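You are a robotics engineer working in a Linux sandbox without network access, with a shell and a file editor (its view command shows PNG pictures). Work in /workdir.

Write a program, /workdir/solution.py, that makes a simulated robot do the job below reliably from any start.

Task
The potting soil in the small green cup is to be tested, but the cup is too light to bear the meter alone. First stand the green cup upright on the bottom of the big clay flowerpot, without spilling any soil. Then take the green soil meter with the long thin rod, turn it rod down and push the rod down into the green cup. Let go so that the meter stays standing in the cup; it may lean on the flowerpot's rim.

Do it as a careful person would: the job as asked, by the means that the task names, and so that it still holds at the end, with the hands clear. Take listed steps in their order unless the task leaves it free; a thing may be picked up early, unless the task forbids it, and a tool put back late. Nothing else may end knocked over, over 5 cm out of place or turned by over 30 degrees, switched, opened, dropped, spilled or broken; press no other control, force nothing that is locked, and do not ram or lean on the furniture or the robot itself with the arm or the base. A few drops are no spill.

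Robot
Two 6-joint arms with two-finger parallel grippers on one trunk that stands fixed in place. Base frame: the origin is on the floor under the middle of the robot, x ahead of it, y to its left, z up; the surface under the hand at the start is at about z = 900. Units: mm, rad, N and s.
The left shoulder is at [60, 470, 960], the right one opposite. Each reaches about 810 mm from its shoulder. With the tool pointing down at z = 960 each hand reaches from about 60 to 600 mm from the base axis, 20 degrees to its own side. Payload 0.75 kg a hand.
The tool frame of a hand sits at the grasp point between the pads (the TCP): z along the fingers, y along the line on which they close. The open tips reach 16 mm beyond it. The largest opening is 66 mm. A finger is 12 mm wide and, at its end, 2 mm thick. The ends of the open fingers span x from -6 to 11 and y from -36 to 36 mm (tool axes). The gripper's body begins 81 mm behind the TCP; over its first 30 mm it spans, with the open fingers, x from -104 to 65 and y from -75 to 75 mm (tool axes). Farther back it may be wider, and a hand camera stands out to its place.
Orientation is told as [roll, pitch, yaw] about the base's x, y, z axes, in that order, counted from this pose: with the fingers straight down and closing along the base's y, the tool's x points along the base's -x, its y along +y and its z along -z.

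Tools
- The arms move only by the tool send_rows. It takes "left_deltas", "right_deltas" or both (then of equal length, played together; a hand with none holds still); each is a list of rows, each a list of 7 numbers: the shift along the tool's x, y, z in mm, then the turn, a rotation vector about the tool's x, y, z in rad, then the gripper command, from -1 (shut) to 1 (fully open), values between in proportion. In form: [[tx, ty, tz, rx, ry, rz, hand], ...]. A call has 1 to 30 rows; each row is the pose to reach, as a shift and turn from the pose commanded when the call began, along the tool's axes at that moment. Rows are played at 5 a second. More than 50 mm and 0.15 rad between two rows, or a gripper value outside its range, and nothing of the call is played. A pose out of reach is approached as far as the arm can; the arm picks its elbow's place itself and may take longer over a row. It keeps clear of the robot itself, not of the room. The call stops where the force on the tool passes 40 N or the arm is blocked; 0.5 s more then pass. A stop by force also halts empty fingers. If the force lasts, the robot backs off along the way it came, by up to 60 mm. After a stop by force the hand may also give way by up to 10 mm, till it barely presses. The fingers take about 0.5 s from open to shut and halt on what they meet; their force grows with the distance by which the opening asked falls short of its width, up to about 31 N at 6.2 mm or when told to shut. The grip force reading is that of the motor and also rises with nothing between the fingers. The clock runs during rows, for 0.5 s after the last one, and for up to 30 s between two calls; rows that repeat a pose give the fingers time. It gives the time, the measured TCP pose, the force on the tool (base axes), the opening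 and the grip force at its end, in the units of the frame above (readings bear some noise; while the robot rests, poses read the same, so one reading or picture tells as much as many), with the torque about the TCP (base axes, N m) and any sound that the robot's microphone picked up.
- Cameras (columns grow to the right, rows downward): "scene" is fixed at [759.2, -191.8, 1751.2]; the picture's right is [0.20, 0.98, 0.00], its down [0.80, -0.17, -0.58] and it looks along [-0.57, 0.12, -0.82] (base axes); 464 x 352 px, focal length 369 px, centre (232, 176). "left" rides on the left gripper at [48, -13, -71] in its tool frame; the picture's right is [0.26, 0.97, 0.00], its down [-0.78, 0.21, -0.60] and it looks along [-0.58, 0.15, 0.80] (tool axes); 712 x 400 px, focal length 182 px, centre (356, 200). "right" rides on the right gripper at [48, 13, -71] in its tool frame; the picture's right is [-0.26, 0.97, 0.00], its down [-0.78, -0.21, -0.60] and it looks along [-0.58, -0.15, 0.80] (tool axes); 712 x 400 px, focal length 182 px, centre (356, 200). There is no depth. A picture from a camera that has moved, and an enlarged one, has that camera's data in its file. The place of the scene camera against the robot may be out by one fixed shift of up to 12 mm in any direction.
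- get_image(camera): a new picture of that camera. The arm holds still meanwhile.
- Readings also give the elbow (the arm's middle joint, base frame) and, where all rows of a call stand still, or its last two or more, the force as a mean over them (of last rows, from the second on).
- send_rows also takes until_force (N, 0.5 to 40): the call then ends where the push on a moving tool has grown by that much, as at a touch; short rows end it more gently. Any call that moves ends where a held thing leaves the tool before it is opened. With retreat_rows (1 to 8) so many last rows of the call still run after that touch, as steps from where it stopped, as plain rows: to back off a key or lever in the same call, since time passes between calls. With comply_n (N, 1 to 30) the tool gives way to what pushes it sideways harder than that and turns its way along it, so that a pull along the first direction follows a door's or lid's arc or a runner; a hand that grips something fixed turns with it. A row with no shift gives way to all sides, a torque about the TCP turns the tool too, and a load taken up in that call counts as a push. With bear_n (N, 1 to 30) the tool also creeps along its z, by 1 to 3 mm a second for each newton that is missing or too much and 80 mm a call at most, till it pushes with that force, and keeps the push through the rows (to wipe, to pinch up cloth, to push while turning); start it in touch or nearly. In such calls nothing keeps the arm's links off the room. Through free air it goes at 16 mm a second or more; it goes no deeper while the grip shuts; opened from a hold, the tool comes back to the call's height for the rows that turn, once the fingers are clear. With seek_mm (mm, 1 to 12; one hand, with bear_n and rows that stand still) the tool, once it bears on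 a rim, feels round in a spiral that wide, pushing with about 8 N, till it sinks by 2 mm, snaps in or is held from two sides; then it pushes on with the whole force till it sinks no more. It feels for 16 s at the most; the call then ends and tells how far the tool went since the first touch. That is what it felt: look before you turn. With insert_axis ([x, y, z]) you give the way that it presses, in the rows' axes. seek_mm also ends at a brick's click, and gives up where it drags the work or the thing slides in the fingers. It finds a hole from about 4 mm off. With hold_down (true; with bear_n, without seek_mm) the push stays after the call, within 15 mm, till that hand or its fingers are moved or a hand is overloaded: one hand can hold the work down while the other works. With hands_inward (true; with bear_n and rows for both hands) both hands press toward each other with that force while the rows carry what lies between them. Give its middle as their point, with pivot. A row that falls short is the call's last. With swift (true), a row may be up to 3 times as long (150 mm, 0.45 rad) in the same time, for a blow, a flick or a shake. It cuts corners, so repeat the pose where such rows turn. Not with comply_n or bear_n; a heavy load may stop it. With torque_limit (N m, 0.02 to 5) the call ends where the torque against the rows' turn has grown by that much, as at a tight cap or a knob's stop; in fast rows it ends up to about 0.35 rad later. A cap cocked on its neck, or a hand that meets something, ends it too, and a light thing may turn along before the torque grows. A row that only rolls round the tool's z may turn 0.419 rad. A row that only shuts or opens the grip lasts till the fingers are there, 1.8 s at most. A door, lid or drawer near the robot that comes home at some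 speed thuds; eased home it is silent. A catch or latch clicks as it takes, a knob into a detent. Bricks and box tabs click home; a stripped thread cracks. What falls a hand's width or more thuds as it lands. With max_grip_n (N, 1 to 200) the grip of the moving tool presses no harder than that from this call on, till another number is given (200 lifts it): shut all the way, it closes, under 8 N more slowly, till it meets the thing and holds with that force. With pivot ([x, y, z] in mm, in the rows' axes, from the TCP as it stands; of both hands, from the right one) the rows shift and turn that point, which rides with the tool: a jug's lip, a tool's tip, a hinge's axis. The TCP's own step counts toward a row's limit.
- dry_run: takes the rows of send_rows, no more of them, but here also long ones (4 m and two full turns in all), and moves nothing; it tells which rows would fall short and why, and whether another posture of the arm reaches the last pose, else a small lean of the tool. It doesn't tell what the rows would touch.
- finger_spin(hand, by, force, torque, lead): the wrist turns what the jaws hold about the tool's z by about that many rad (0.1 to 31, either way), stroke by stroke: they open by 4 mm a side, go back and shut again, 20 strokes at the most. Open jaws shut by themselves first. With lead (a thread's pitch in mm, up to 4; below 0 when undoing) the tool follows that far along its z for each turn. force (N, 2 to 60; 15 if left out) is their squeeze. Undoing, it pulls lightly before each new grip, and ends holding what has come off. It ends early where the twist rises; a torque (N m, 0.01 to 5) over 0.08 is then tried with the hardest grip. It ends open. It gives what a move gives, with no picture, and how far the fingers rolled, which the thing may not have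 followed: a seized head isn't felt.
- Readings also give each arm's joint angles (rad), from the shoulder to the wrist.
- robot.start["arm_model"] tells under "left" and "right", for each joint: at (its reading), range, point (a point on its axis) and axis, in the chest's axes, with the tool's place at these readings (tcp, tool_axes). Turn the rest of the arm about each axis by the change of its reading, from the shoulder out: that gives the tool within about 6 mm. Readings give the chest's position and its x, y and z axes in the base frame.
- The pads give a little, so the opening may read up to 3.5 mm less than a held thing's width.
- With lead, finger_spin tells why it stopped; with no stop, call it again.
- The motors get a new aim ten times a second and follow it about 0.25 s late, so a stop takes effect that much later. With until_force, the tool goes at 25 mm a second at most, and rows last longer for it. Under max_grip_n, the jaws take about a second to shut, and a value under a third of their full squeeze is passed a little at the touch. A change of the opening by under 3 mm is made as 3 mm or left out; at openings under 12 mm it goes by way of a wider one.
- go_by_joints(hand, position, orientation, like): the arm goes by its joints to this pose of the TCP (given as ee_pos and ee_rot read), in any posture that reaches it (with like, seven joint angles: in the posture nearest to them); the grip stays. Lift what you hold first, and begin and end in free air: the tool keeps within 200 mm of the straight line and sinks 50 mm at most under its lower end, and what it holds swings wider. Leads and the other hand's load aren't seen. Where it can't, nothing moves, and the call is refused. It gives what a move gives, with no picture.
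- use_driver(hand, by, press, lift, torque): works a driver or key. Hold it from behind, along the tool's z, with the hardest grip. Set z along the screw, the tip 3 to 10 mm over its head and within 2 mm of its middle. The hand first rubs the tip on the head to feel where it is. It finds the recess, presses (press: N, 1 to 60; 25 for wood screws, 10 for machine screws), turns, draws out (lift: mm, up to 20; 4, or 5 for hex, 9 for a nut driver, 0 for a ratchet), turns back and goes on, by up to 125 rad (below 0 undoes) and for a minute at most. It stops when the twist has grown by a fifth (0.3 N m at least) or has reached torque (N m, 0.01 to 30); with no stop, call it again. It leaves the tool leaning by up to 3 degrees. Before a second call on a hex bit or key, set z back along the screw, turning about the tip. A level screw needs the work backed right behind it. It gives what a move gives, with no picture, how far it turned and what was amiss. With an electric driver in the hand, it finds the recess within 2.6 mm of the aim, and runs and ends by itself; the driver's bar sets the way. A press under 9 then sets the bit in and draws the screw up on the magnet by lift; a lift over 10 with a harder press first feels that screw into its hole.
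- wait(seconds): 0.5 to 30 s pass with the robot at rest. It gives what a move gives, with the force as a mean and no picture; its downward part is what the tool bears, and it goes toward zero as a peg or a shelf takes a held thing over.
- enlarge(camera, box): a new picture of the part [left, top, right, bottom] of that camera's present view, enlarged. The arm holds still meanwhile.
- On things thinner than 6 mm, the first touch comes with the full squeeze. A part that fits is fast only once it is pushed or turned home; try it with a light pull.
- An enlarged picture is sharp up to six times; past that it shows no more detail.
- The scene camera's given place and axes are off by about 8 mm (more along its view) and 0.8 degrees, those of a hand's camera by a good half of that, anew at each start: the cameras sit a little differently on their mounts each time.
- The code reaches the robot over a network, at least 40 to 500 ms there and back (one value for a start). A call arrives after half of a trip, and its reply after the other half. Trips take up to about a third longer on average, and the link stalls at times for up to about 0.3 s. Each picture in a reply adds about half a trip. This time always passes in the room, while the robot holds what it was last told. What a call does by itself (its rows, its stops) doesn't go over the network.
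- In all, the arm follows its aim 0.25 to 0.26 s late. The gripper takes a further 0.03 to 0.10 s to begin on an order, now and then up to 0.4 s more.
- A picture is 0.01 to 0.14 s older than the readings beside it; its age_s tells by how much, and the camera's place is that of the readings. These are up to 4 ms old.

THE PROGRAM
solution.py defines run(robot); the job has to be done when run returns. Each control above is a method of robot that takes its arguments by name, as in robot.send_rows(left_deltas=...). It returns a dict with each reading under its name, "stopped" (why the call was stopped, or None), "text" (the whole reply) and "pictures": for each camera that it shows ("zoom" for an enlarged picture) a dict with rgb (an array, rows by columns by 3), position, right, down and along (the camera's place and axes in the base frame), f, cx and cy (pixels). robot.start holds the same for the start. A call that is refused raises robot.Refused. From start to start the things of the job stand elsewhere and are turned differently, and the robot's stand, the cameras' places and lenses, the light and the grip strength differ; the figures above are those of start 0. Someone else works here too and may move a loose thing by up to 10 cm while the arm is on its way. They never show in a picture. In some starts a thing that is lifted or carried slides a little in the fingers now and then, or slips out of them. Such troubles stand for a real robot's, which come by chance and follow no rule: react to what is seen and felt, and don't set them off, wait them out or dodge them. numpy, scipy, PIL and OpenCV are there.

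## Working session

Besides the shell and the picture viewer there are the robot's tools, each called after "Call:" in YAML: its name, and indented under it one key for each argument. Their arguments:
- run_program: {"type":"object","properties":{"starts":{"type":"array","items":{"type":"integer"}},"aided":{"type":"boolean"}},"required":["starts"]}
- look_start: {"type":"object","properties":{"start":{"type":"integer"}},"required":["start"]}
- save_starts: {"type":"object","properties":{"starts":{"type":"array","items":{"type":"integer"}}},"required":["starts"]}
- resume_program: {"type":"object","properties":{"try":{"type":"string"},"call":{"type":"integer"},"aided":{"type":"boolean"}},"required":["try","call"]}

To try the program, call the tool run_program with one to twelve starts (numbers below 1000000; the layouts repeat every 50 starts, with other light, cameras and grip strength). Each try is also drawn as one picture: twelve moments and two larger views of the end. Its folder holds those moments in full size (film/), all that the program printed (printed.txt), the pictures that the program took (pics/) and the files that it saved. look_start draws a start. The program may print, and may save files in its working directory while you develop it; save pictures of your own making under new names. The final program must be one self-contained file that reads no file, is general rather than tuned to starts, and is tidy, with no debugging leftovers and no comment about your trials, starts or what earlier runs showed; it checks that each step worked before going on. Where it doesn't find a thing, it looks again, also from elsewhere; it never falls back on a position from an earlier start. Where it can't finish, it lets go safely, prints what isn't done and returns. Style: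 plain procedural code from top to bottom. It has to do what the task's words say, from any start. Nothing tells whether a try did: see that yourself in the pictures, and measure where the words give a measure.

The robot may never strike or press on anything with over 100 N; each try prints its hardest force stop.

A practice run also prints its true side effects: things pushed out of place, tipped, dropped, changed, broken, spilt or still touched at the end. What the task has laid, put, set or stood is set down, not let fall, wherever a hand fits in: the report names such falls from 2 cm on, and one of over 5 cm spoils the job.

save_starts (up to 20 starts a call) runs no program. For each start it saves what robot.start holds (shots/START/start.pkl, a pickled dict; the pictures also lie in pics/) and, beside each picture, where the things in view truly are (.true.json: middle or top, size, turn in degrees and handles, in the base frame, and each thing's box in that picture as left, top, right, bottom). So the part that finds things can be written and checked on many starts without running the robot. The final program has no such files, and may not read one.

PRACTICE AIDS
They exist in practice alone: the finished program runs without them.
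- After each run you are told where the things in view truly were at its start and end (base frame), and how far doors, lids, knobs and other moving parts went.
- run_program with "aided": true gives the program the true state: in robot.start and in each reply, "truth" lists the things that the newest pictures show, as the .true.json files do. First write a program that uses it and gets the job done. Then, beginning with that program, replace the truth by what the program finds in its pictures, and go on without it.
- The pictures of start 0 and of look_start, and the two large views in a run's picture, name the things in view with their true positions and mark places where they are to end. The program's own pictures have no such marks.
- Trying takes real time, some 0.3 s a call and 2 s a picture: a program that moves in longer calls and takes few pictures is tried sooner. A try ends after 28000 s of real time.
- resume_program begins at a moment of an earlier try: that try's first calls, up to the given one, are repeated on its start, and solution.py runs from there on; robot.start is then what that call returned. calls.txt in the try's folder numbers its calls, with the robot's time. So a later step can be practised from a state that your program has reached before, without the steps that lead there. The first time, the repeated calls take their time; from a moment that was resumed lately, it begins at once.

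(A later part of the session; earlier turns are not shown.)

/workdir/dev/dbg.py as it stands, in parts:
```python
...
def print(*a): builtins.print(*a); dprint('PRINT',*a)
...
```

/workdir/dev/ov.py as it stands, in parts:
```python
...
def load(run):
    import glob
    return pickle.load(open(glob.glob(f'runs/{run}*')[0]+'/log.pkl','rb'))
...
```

View /workdir/dev/m.png

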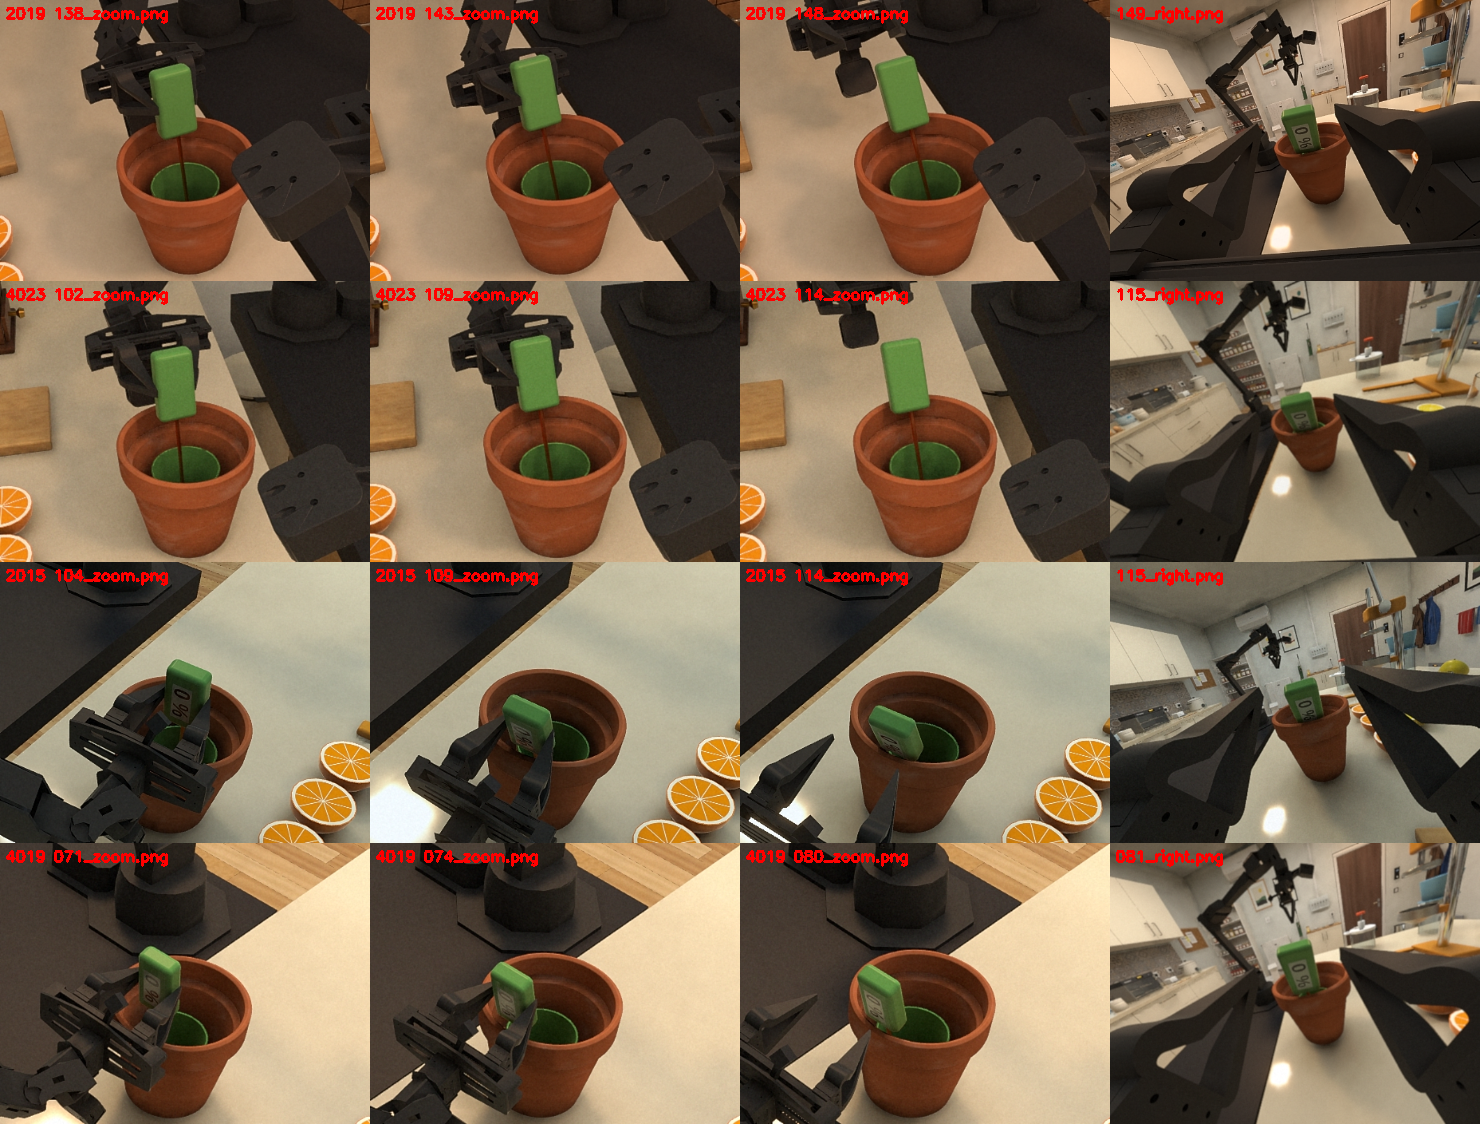

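```bash
cd /workdir && ls runs | sed 's/_.*//' | uniq -c | tr '\n' ' '; tail -32 runs/015_start50/dbg.txt | cut -c1-260; python3 - <<'E'
import pickle
L=pickle.load(open('runs/015_start50/log.pkl','rb'))
print(L[-1]['truth']['soil moisture meter'], L[-1]['truth']['soil cup'])
E
```

```text
      1 003       1 004       1 005       1 006       1 007       1 008       3 009       6 010       6 011       6 012      11 013      12 014      12 015       4 022       4 023      12 024    [65] right in_fingers ok meter [ 353.9   31.4 1076.1] tilt 8.6 true [353.0, 26.0, 1076.0] t99 tip [350.5  47.4 967.4] inhand [19.5 -0.4 11.9] ax [-57.1  -0.4   4.1] depth 7.9 err [-9.5 13.6 -4.7] [-1.4 -5.4  2.1]
   [65] right track ok pot [348.3  65.5 969.8] tilt 0.1 true [350.0, 60.0, 970.0] t0 err [-12.   14.4  -2.6] [-1.2 -5.9  2.5]
   [66] scene track ok pot [347.9  65.6 969.8] tilt 0.1 true [350.0, 60.0, 970.0] t0
   [66] scene in_fingers ok meter [ 351.1   32.1 1077.7] tilt 9.2 true [353.0, 26.0, 1076.0] t99 tip [348.6  49.6 969.1] inhand [19.3 -0.4 11.2] ax [-57.1  -0.5   4.6] depth 8.5
[66 t89] == entry_plan right meter -> margin 12.8
[67]   at r [ 353.2   14.5 1069.2] F [1.9 2.8 6.1] w 45.8 q [ 43  60  96 128  56  48]
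   [68] right in_fingers ok meter [ 351.5   35.9 1020.2] tilt 9.4 true [353.0, 30.0, 1021.0] t100 tip [348.   53.5 911.7] inhand [19.2 -0.3 11.9] ax [-57.1  -0.3   4.3] depth 7.9 err [-12.8  14.1  -3.2] [-1.1 -5.9  2.1]
   [68] right track ok pot [348.2  65.5 969.8] tilt 0.1 true [350.0, 60.0, 970.0] t0 err [-13.8  14.   -0.7] [-0.8 -6.3  2.3]
   [69] scene track ok pot [348.   65.6 969.8] tilt 0.1 true [350.0, 60.0, 970.0] t0
   [69] scene in_fingers ok meter [ 350.5   35.9 1021.7] tilt 9.9 true [353.0, 30.0, 1021.0] t100 tip [347.4  54.5 913.3] inhand [19.  -0.2 11.2] ax [-57.1  -0.4   4.5] depth 8.6
[69 t94] == lower right meter -> True
[69 t94] == press_down right meter -> -1.2314973969932907
[70]   at r [ 358.8   -9.2 1062.7] F [3.  3.3 6.4] w 45.8 q [ 41  58 100 137  68  42]
[70 t97] == settle right -> 1.5050312979086604
[70 t97] == lean_on_rim right -> True
   [71] right in_fingers ok meter [ 356.4   19.6 1017.9] tilt 18.8 true [359.0, 14.0, 1018.0] t109 tip [350.3  54.6 913.8] inhand [19.4 -0.3 11.7] ax [-57.1  -0.5   4.4] depth 8.1 err [-14.   14.3  -1.7] [-0.7 -6.2  2.1]
   [71] right track ok pot [348.   65.7 969.8] tilt 0.1 true [350.0, 60.0, 970.0] t0 err [-13.3  13.2   1.4] [-0.4 -6.   2.6]
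   [72] scene track ok pot [347.9  65.6 969.8] tilt 0.1 true [350.0, 60.0, 970.0] t0
   [72] scene in_fingers ok meter [ 356.9   18.9 1020.4] tilt 19.0 true [359.0, 14.0, 1018.0] t109 tip [349.6  53.9 916.3] inhand [19.3 -0.3 11.8] ax [-57.1  -0.5   4.2] depth 8.1
[73]   fingers 66.0 [ 360.   -10.7 1064.2] F [-0.1 -0.2  5.1] w 65.8 q [ 41  58 100 137  69  42]
[74]   at r [ 379.7  -96.7 1101.3] F [12.3  9.8 -4.3] w 65.8 q [ 29  68 107 125  72  52]
   [76] scene track ok pot [348.   65.6 969.8] tilt 0.1 true [350.0, 60.0, 970.0] t0
   [77] right track ok pot [348.   65.6 969.8] tilt 0.1 true [350.0, 60.0, 970.0] t0 err [-13.3  14.   -1.1] [-1.2 -5.7  2.9]
   [76] scene track ok meter [ 356.1   18.8 1019.2] tilt 21.2 true [358.0, 14.0, 1016.0] t111 tip [347.2  57.5 916.6]
   [77] right track ok meter [ 355.8   19.2 1017.2] tilt 21.0 true [358.0, 14.0, 1016.0] t111 tip [349.2  58.  914.5] err [-13.5  13.1  -1.4] [-1.1 -5.7  2.8]
[77 t106] == meter_in_cup  -> True
[77 t106] == stand_meter right -> True
[78]   at r [ 377.7 -100.1 1220.1] F [-0.2 -0.9 -9.2] w 65.8 q [ 28  79  95 116  61  75]
[78 t109] == rise right -> True
[79]   at r [ 300.3 -472.1 1159.6] F [ -0.1   0.7 -10.6] w 65.8 q [ -5  92  74   3 114  -2]
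[79 t116] == travel right -> True
PRINT Done: the cup stands in the flowerpot, and the meter stands in the cup
{'name': 'soil moisture meter', 'centre': [358.0, 14.0, 1016.0], 'size': [220.0, 44.0, 22.0], 'yaw': 100.0, 'tilt': 111, 'foot_top_z': [910.0, 1123.0]} {'name': 'soil cup', 'centre': [351.0, 52.0, 951.0], 'size': [80.0, 76.0, 85.0], 'yaw': 145.0, 'tilt': 0, 'foot_top_z': [908.0, 993.0]}
```

```bash
cd /workdir && cat > dev/lean.py <<'E'
import pickle,glob,sys,numpy as np,re
np.set_printoptions(precision=0,suppress=True)
for r in sys.argv[1:]:
  for d in sorted(glob.glob(f'runs/{r}_*')):
    try: L=pickle.load(open(d+'/log.pkl','rb'))
    except Exception as e: continue
    held=[l for l in L if l['before']['holder'].get('meter')]
    if not held or 'soil moisture meter' not in L[-1]['truth']: continue
    def info(l):
        T=l['truth']; m=T['soil moisture meter']; c=np.array(T['soil cup']['centre']); p=np.array(T['clay plant pot']['centre'])
        t=np.radians(m['tilt']-90); y=np.radians(m['yaw']); u=np.array([np.cos(y),np.sin(y),0])
        tip=np.array(m['centre'])+110*(np.sin(t)*u-np.array([0,0,np.cos(t)]))
        v=np.array([-u[1],u[0],0])
        return f"lean {m['tilt']-90:3d} tip fwd {-(tip-c)@u:5.1f} side {(tip-c)@v:5.1f} z {tip[2]:.1f} foot {m['foot_top_z'][0]:.0f}", f"cupoff {-(c-p)@u:5.1f} side {(c-p)@v:5.1f} cuptilt {T['soil cup']['tilt']}"
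    a=info(held[-1]); b=info(L[-1])
    print(f"{d[5:]:15s}",a[0],a[1][:12],'|',b[0],b[1])
E
python3 dev/lean.py 011 012 013 014 015 022 023
```

```text
011_start13     lean  19 tip fwd   3.1 side   3.2 z 912.0 foot 908 cupoff   6.9 | lean  20 tip fwd   1.7 side   0.9 z 912.6 foot 908 cupoff   6.7 side  -5.4 cuptilt 0
011_start21     lean  19 tip fwd   1.4 side   2.4 z 912.0 foot 908 cupoff   7.9 | lean  21 tip fwd   0.5 side   1.3 z 913.3 foot 909 cupoff   7.9 side  -3.0 cuptilt 0
011_start22     lean  20 tip fwd -16.5 side   0.9 z 912.6 foot 908 cupoff   0.6 | lean  31 tip fwd -24.8 side   0.7 z 912.7 foot 906 cupoff   0.3 side  -7.2 cuptilt 0
011_start23     lean  22 tip fwd  -5.9 side   2.4 z 912.0 foot 908 cupoff   5.4 | lean  24 tip fwd  -9.6 side   2.1 z 912.5 foot 907 cupoff   5.2 side  -6.2 cuptilt 0
011_start7      lean  19 tip fwd   6.3 side  -7.3 z 913.0 foot 909 cupoff   9.1 | lean  22 tip fwd  -0.0 side  -4.6 z 914.0 foot 911 cupoff   8.1 side  -3.7 cuptilt 0
012_start15     lean  26 tip fwd  -8.8 side   2.2 z 912.1 foot 907 cupoff  -3.6 | lean  31 tip fwd -21.5 side   2.8 z 911.7 foot 905 cupoff  -3.8 side  -6.8 cuptilt 0
012_start18     lean  19 tip fwd   4.2 side  -2.1 z 912.0 foot 908 cupoff   7.9 | lean  22 tip fwd  -2.2 side  -2.3 z 914.0 foot 910 cupoff   7.9 side   1.4 cuptilt 0
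012_start22     lean  22 tip fwd  -5.2 side  -0.4 z 916.0 foot 912 cupoff   6.6 | lean  27 tip fwd -18.6 side   1.9 z 912.0 foot 907 cupoff   6.6 side  -2.3 cuptilt 0
012_start32     lean  22 tip fwd  -5.4 side  -5.9 z 914.0 foot 910 cupoff   7.5 | lean  25 tip fwd -15.2 side  -5.6 z 912.3 foot 907 cupoff   7.5 side   2.9 cuptilt 0
012_start36     lean  18 tip fwd   2.0 side   0.6 z 912.4 foot 908 cupoff   8.0 | lean  22 tip fwd  -1.2 side  -2.0 z 914.0 foot 910 cupoff   8.0 side  -1.0 cuptilt 0
012_start7      lean  25 tip fwd  -4.7 side  -7.8 z 913.3 foot 908 cupoff  -4.5 | lean  29 tip fwd -16.5 side  -3.8 z 911.8 foot 905 cupoff  -4.3 side  -8.2 cuptilt 0
013_start10     lean  19 tip fwd  -0.1 side  -3.7 z 912.0 foot 908 cupoff   8.3 | lean  22 tip fwd  -7.9 side  -6.8 z 912.0 foot 907 cupoff   8.1 side  -2.7 cuptilt 0
013_start11     lean  19 tip fwd   5.4 side  -4.6 z 917.0 foot 913 cupoff   6.9 | lean  22 tip fwd   1.0 side  -4.5 z 914.0 foot 910 cupoff   6.9 side  -5.0 cuptilt 0
013_start12     lean  20 tip fwd   4.6 side  -0.5 z 912.6 foot 908 cupoff   8.8 | lean  21 tip fwd   3.7 side  -2.6 z 913.3 foot 910 cupoff   7.9 side   1.4 cuptilt 0
013_start14     lean  18 tip fwd   3.5 side   1.2 z 912.4 foot 909 cupoff   7.8 | lean  21 tip fwd  -2.9 side  -0.9 z 913.3 foot 909 cupoff   7.6 side  -4.0 cuptilt 0
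013_start16     lean  19 tip fwd   2.1 side  -7.1 z 912.0 foot 908 cupoff   8.2 | lean  21 tip fwd  -2.3 side  -4.2 z 913.3 foot 909 cupoff   8.2 side  -0.7 cuptilt 0
013_start17     lean  19 tip fwd  -2.9 side   3.2 z 912.0 foot 908 cupoff   4.8 | lean  24 tip fwd  -9.8 side   3.7 z 911.5 foot 907 cupoff   4.7 side   1.9 cuptilt 0
013_start19     lean  18 tip fwd   1.5 side   6.1 z 912.4 foot 908 cupoff   8.2 | lean  20 tip fwd  -0.5 side   8.6 z 912.6 foot 908 cupoff   8.2 side   0.3 cuptilt 0
013_start20     lean  19 tip fwd   0.9 side  -0.0 z 912.0 foot 909 cupoff   8.0 | lean  21 tip fwd  -2.0 side   1.8 z 913.3 foot 909 cupoff   8.0 side   0.7 cuptilt 0
013_start24     lean  19 tip fwd   3.0 side  -6.0 z 912.0 foot 908 cupoff   8.0 | lean  21 tip fwd  -2.8 side  -7.5 z 913.3 foot 909 cupoff   8.0 side   0.6 cuptilt 0
013_start39     lean  19 tip fwd  -0.9 side   3.2 z 912.0 foot 908 cupoff   6.2 | lean  24 tip fwd  -9.7 side   1.4 z 912.5 foot 907 cupoff   5.9 side  -7.1 cuptilt 0
013_start8      lean  20 tip fwd   3.3 side  -2.6 z 912.6 foot 908 cupoff   8.1 | lean  21 tip fwd   1.4 side  -0.2 z 913.3 foot 910 cupoff   8.0 side   0.5 cuptilt 0
014_start14     lean  18 tip fwd   4.3 side   4.0 z 911.4 foot 908 cupoff   7.8 | lean  21 tip fwd   0.2 side   1.3 z 913.3 foot 909 cupoff   7.7 side  -2.5 cuptilt 0
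014_start25     lean  20 tip fwd   1.3 side  -8.6 z 914.6 foot 910 cupoff   7.3 | lean  22 tip fwd  -2.4 side  -7.6 z 914.0 foot 910 cupoff   7.3 side  -3.4 cuptilt 0
014_start26     lean  20 tip fwd   2.3 side  -2.4 z 912.6 foot 908 cupoff   8.0 | lean  20 tip fwd   3.4 side  -1.7 z 912.6 foot 908 cupoff   8.0 side   0.9 cuptilt 0
014_start27     lean  18 tip fwd   3.2 side   2.8 z 913.4 foot 910 cupoff   8.2 | lean  21 tip fwd  -1.2 side   2.3 z 913.3 foot 909 cupoff   8.2 side  -0.4 cuptilt 0
014_start28     lean  18 tip fwd   5.3 side   1.8 z 912.4 foot 909 cupoff   8.2 | lean  20 tip fwd   1.6 side   2.5 z 912.6 foot 909 cupoff   8.2 side  -0.4 cuptilt 0
014_start29     lean  20 tip fwd   1.0 side   6.4 z 912.6 foot 908 cupoff   7.1 | lean  20 tip fwd   2.1 side   4.5 z 912.6 foot 908 cupoff   7.1 side  -0.4 cuptilt 0
014_start30     lean  19 tip fwd   2.8 side   0.4 z 914.0 foot 910 cupoff   8.6 | lean  22 tip fwd  -1.1 side  -3.1 z 914.0 foot 911 cupoff   8.6 side  -2.6 cuptilt 0
014_start31     lean  19 tip fwd   3.2 side  -2.0 z 914.0 foot 910 cupoff   6.0 | lean  21 tip fwd  -0.5 side  -3.4 z 912.3 foot 908 cupoff   5.8 side  -6.2 cuptilt 0
014_start33     lean  18 tip fwd   5.7 side   5.2 z 912.4 foot 909 cupoff   8.0 | lean  22 tip fwd  -0.5 side   5.6 z 914.0 foot 910 cupoff   8.0 side   0.7 cuptilt 0
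014_start34     lean  19 tip fwd   3.6 side   0.2 z 912.0 foot 908 cupoff   7.9 | lean  20 tip fwd   1.8 side   0.2 z 912.6 foot 909 cupoff   7.9 side   1.3 cuptilt 0
014_start35     lean  20 tip fwd  -2.0 side  -2.7 z 912.6 foot 908 cupoff   7.8 | lean  23 tip fwd  -9.4 side  -0.8 z 911.7 foot 907 cupoff   7.7 side   2.2 cuptilt 0
014_start37     lean  22 tip fwd  -3.8 side   1.4 z 914.0 foot 910 cupoff   8.9 | lean  23 tip fwd  -6.5 side   0.9 z 915.7 foot 911 cupoff   8.9 side  -1.3 cuptilt 0
015_start1065   lean  22 tip fwd  -6.7 side  -0.9 z 912.0 foot 908 cupoff   5.8 | lean  26 tip fwd -15.1 side  -1.1 z 912.1 foot 907 cupoff   5.8 side   1.8 cuptilt 0
015_start1188   lean  20 tip fwd   0.6 side   3.0 z 912.6 foot 908 cupoff   7.7 | lean  22 tip fwd  -3.9 side   2.2 z 914.0 foot 910 cupoff   7.6 side  -2.6 cuptilt 0
015_start151    lean  19 tip fwd  -0.6 side   0.7 z 913.0 foot 909 cupoff   8.7 | lean  25 tip fwd -13.5 side   1.1 z 912.3 foot 907 cupoff   7.7 side   2.2 cuptilt 0
015_start252    lean  19 tip fwd   4.2 side  -2.1 z 912.0 foot 908 cupoff   8.9 | lean  21 tip fwd  -0.5 side  -2.9 z 913.3 foot 909 cupoff   8.9 side   1.4 cuptilt 0
015_start353    lean  20 tip fwd   0.8 side   0.0 z 912.6 foot 908 cupoff   7.9 | lean  21 tip fwd  -0.8 side  -1.6 z 913.3 foot 910 cupoff   7.9 side   1.1 cuptilt 0
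015_start454    lean  20 tip fwd   0.6 side  -3.4 z 916.6 foot 912 cupoff   7.6 | lean  22 tip fwd  -5.7 side  -5.5 z 914.0 foot 909 cupoff   7.3 side  -3.5 cuptilt 0
015_start50     lean  19 tip fwd   3.0 side  -1.3 z 914.0 foot 910 cupoff   8.1 | lean  21 tip fwd  -0.8 side  -0.3 z 913.3 foot 910 cupoff   8.1 side   0.4 cuptilt 0
015_start555    lean  19 tip fwd   5.3 side  -3.6 z 912.0 foot 909 cupoff   8.4 | lean  22 tip fwd  -1.0 side  -4.8 z 914.0 foot 910 cupoff   8.4 side  -1.7 cuptilt 0
015_start656    lean  19 tip fwd   3.3 side  -0.3 z 913.0 foot 909 cupoff   6.5 | lean  24 tip fwd  -5.7 side  -0.3 z 916.5 foot 911 cupoff   6.1 side  -6.9 cuptilt 0
015_start757    lean  19 tip fwd   2.9 side  -4.5 z 913.0 foot 909 cupoff   4.8 | lean  25 tip fwd -12.0 side  -1.7 z 912.3 foot 906 cupoff   4.6 side  -6.1 cuptilt 0
015_start858    lean  21 tip fwd  -3.7 side  -0.2 z 912.3 foot 909 cupoff   8.2 | lean  21 tip fwd  -3.0 side   1.6 z 913.3 foot 909 cupoff   8.0 side   0.7 cuptilt 0
015_start959    lean  23 tip fwd  -7.9 side   2.8 z 912.7 foot 908 cupoff   8.2 | lean  24 tip fwd -12.1 side   2.7 z 911.5 foot 907 cupoff   7.3 side   0.1 cuptilt 0
022_start3014   lean  19 tip fwd   2.8 side   1.1 z 912.0 foot 908 cupoff   7.9 | lean  20 tip fwd   1.0 side  -0.3 z 912.6 foot 909 cupoff   7.8 side  -3.7 cuptilt 0
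022_start3028   lean  20 tip fwd   1.1 side   5.1 z 912.6 foot 908 cupoff   8.0 | lean  21 tip fwd  -0.6 side   3.7 z 913.3 foot 909 cupoff   8.0 side   0.6 cuptilt 0
022_start3036   lean  18 tip fwd   4.2 side   3.7 z 912.4 foot 908 cupoff   8.8 | lean  23 tip fwd  -0.9 side   3.8 z 915.7 foot 911 cupoff   8.8 side   1.9 cuptilt 0
022_start4034   lean  20 tip fwd  -1.3 side   0.1 z 912.6 foot 908 cupoff   8.1 | lean  21 tip fwd  -3.2 side   2.6 z 913.3 foot 909 cupoff   8.0 side   0.7 cuptilt 0
023_start2033   lean  20 tip fwd   0.8 side  -1.3 z 912.6 foot 908 cupoff   7.9 | lean  22 tip fwd  -4.0 side   2.8 z 914.0 foot 909 cupoff   7.8 side   1.7 cuptilt 0
023_start3000   lean  20 tip fwd   2.5 side  -0.6 z 915.6 foot 912 cupoff   7.9 | lean  23 tip fwd  -0.9 side  -1.5 z 915.7 foot 911 cupoff   8.0 side   1.2 cuptilt 0
023_start4024   lean  19 tip fwd   2.9 side  -3.3 z 912.0 foot 908 cupoff   8.1 | lean  23 tip fwd  -6.3 side  -1.3 z 915.7 foot 911 cupoff   8.1 side   0.3 cuptilt 0
023_start4039   lean  20 tip fwd  -1.3 side   2.0 z 911.6 foot 908 cupoff   6.2 | lean  24 tip fwd -10.6 side   2.0 z 911.5 foot 907 cupoff   6.1 side  -6.0 cuptilt 0
```

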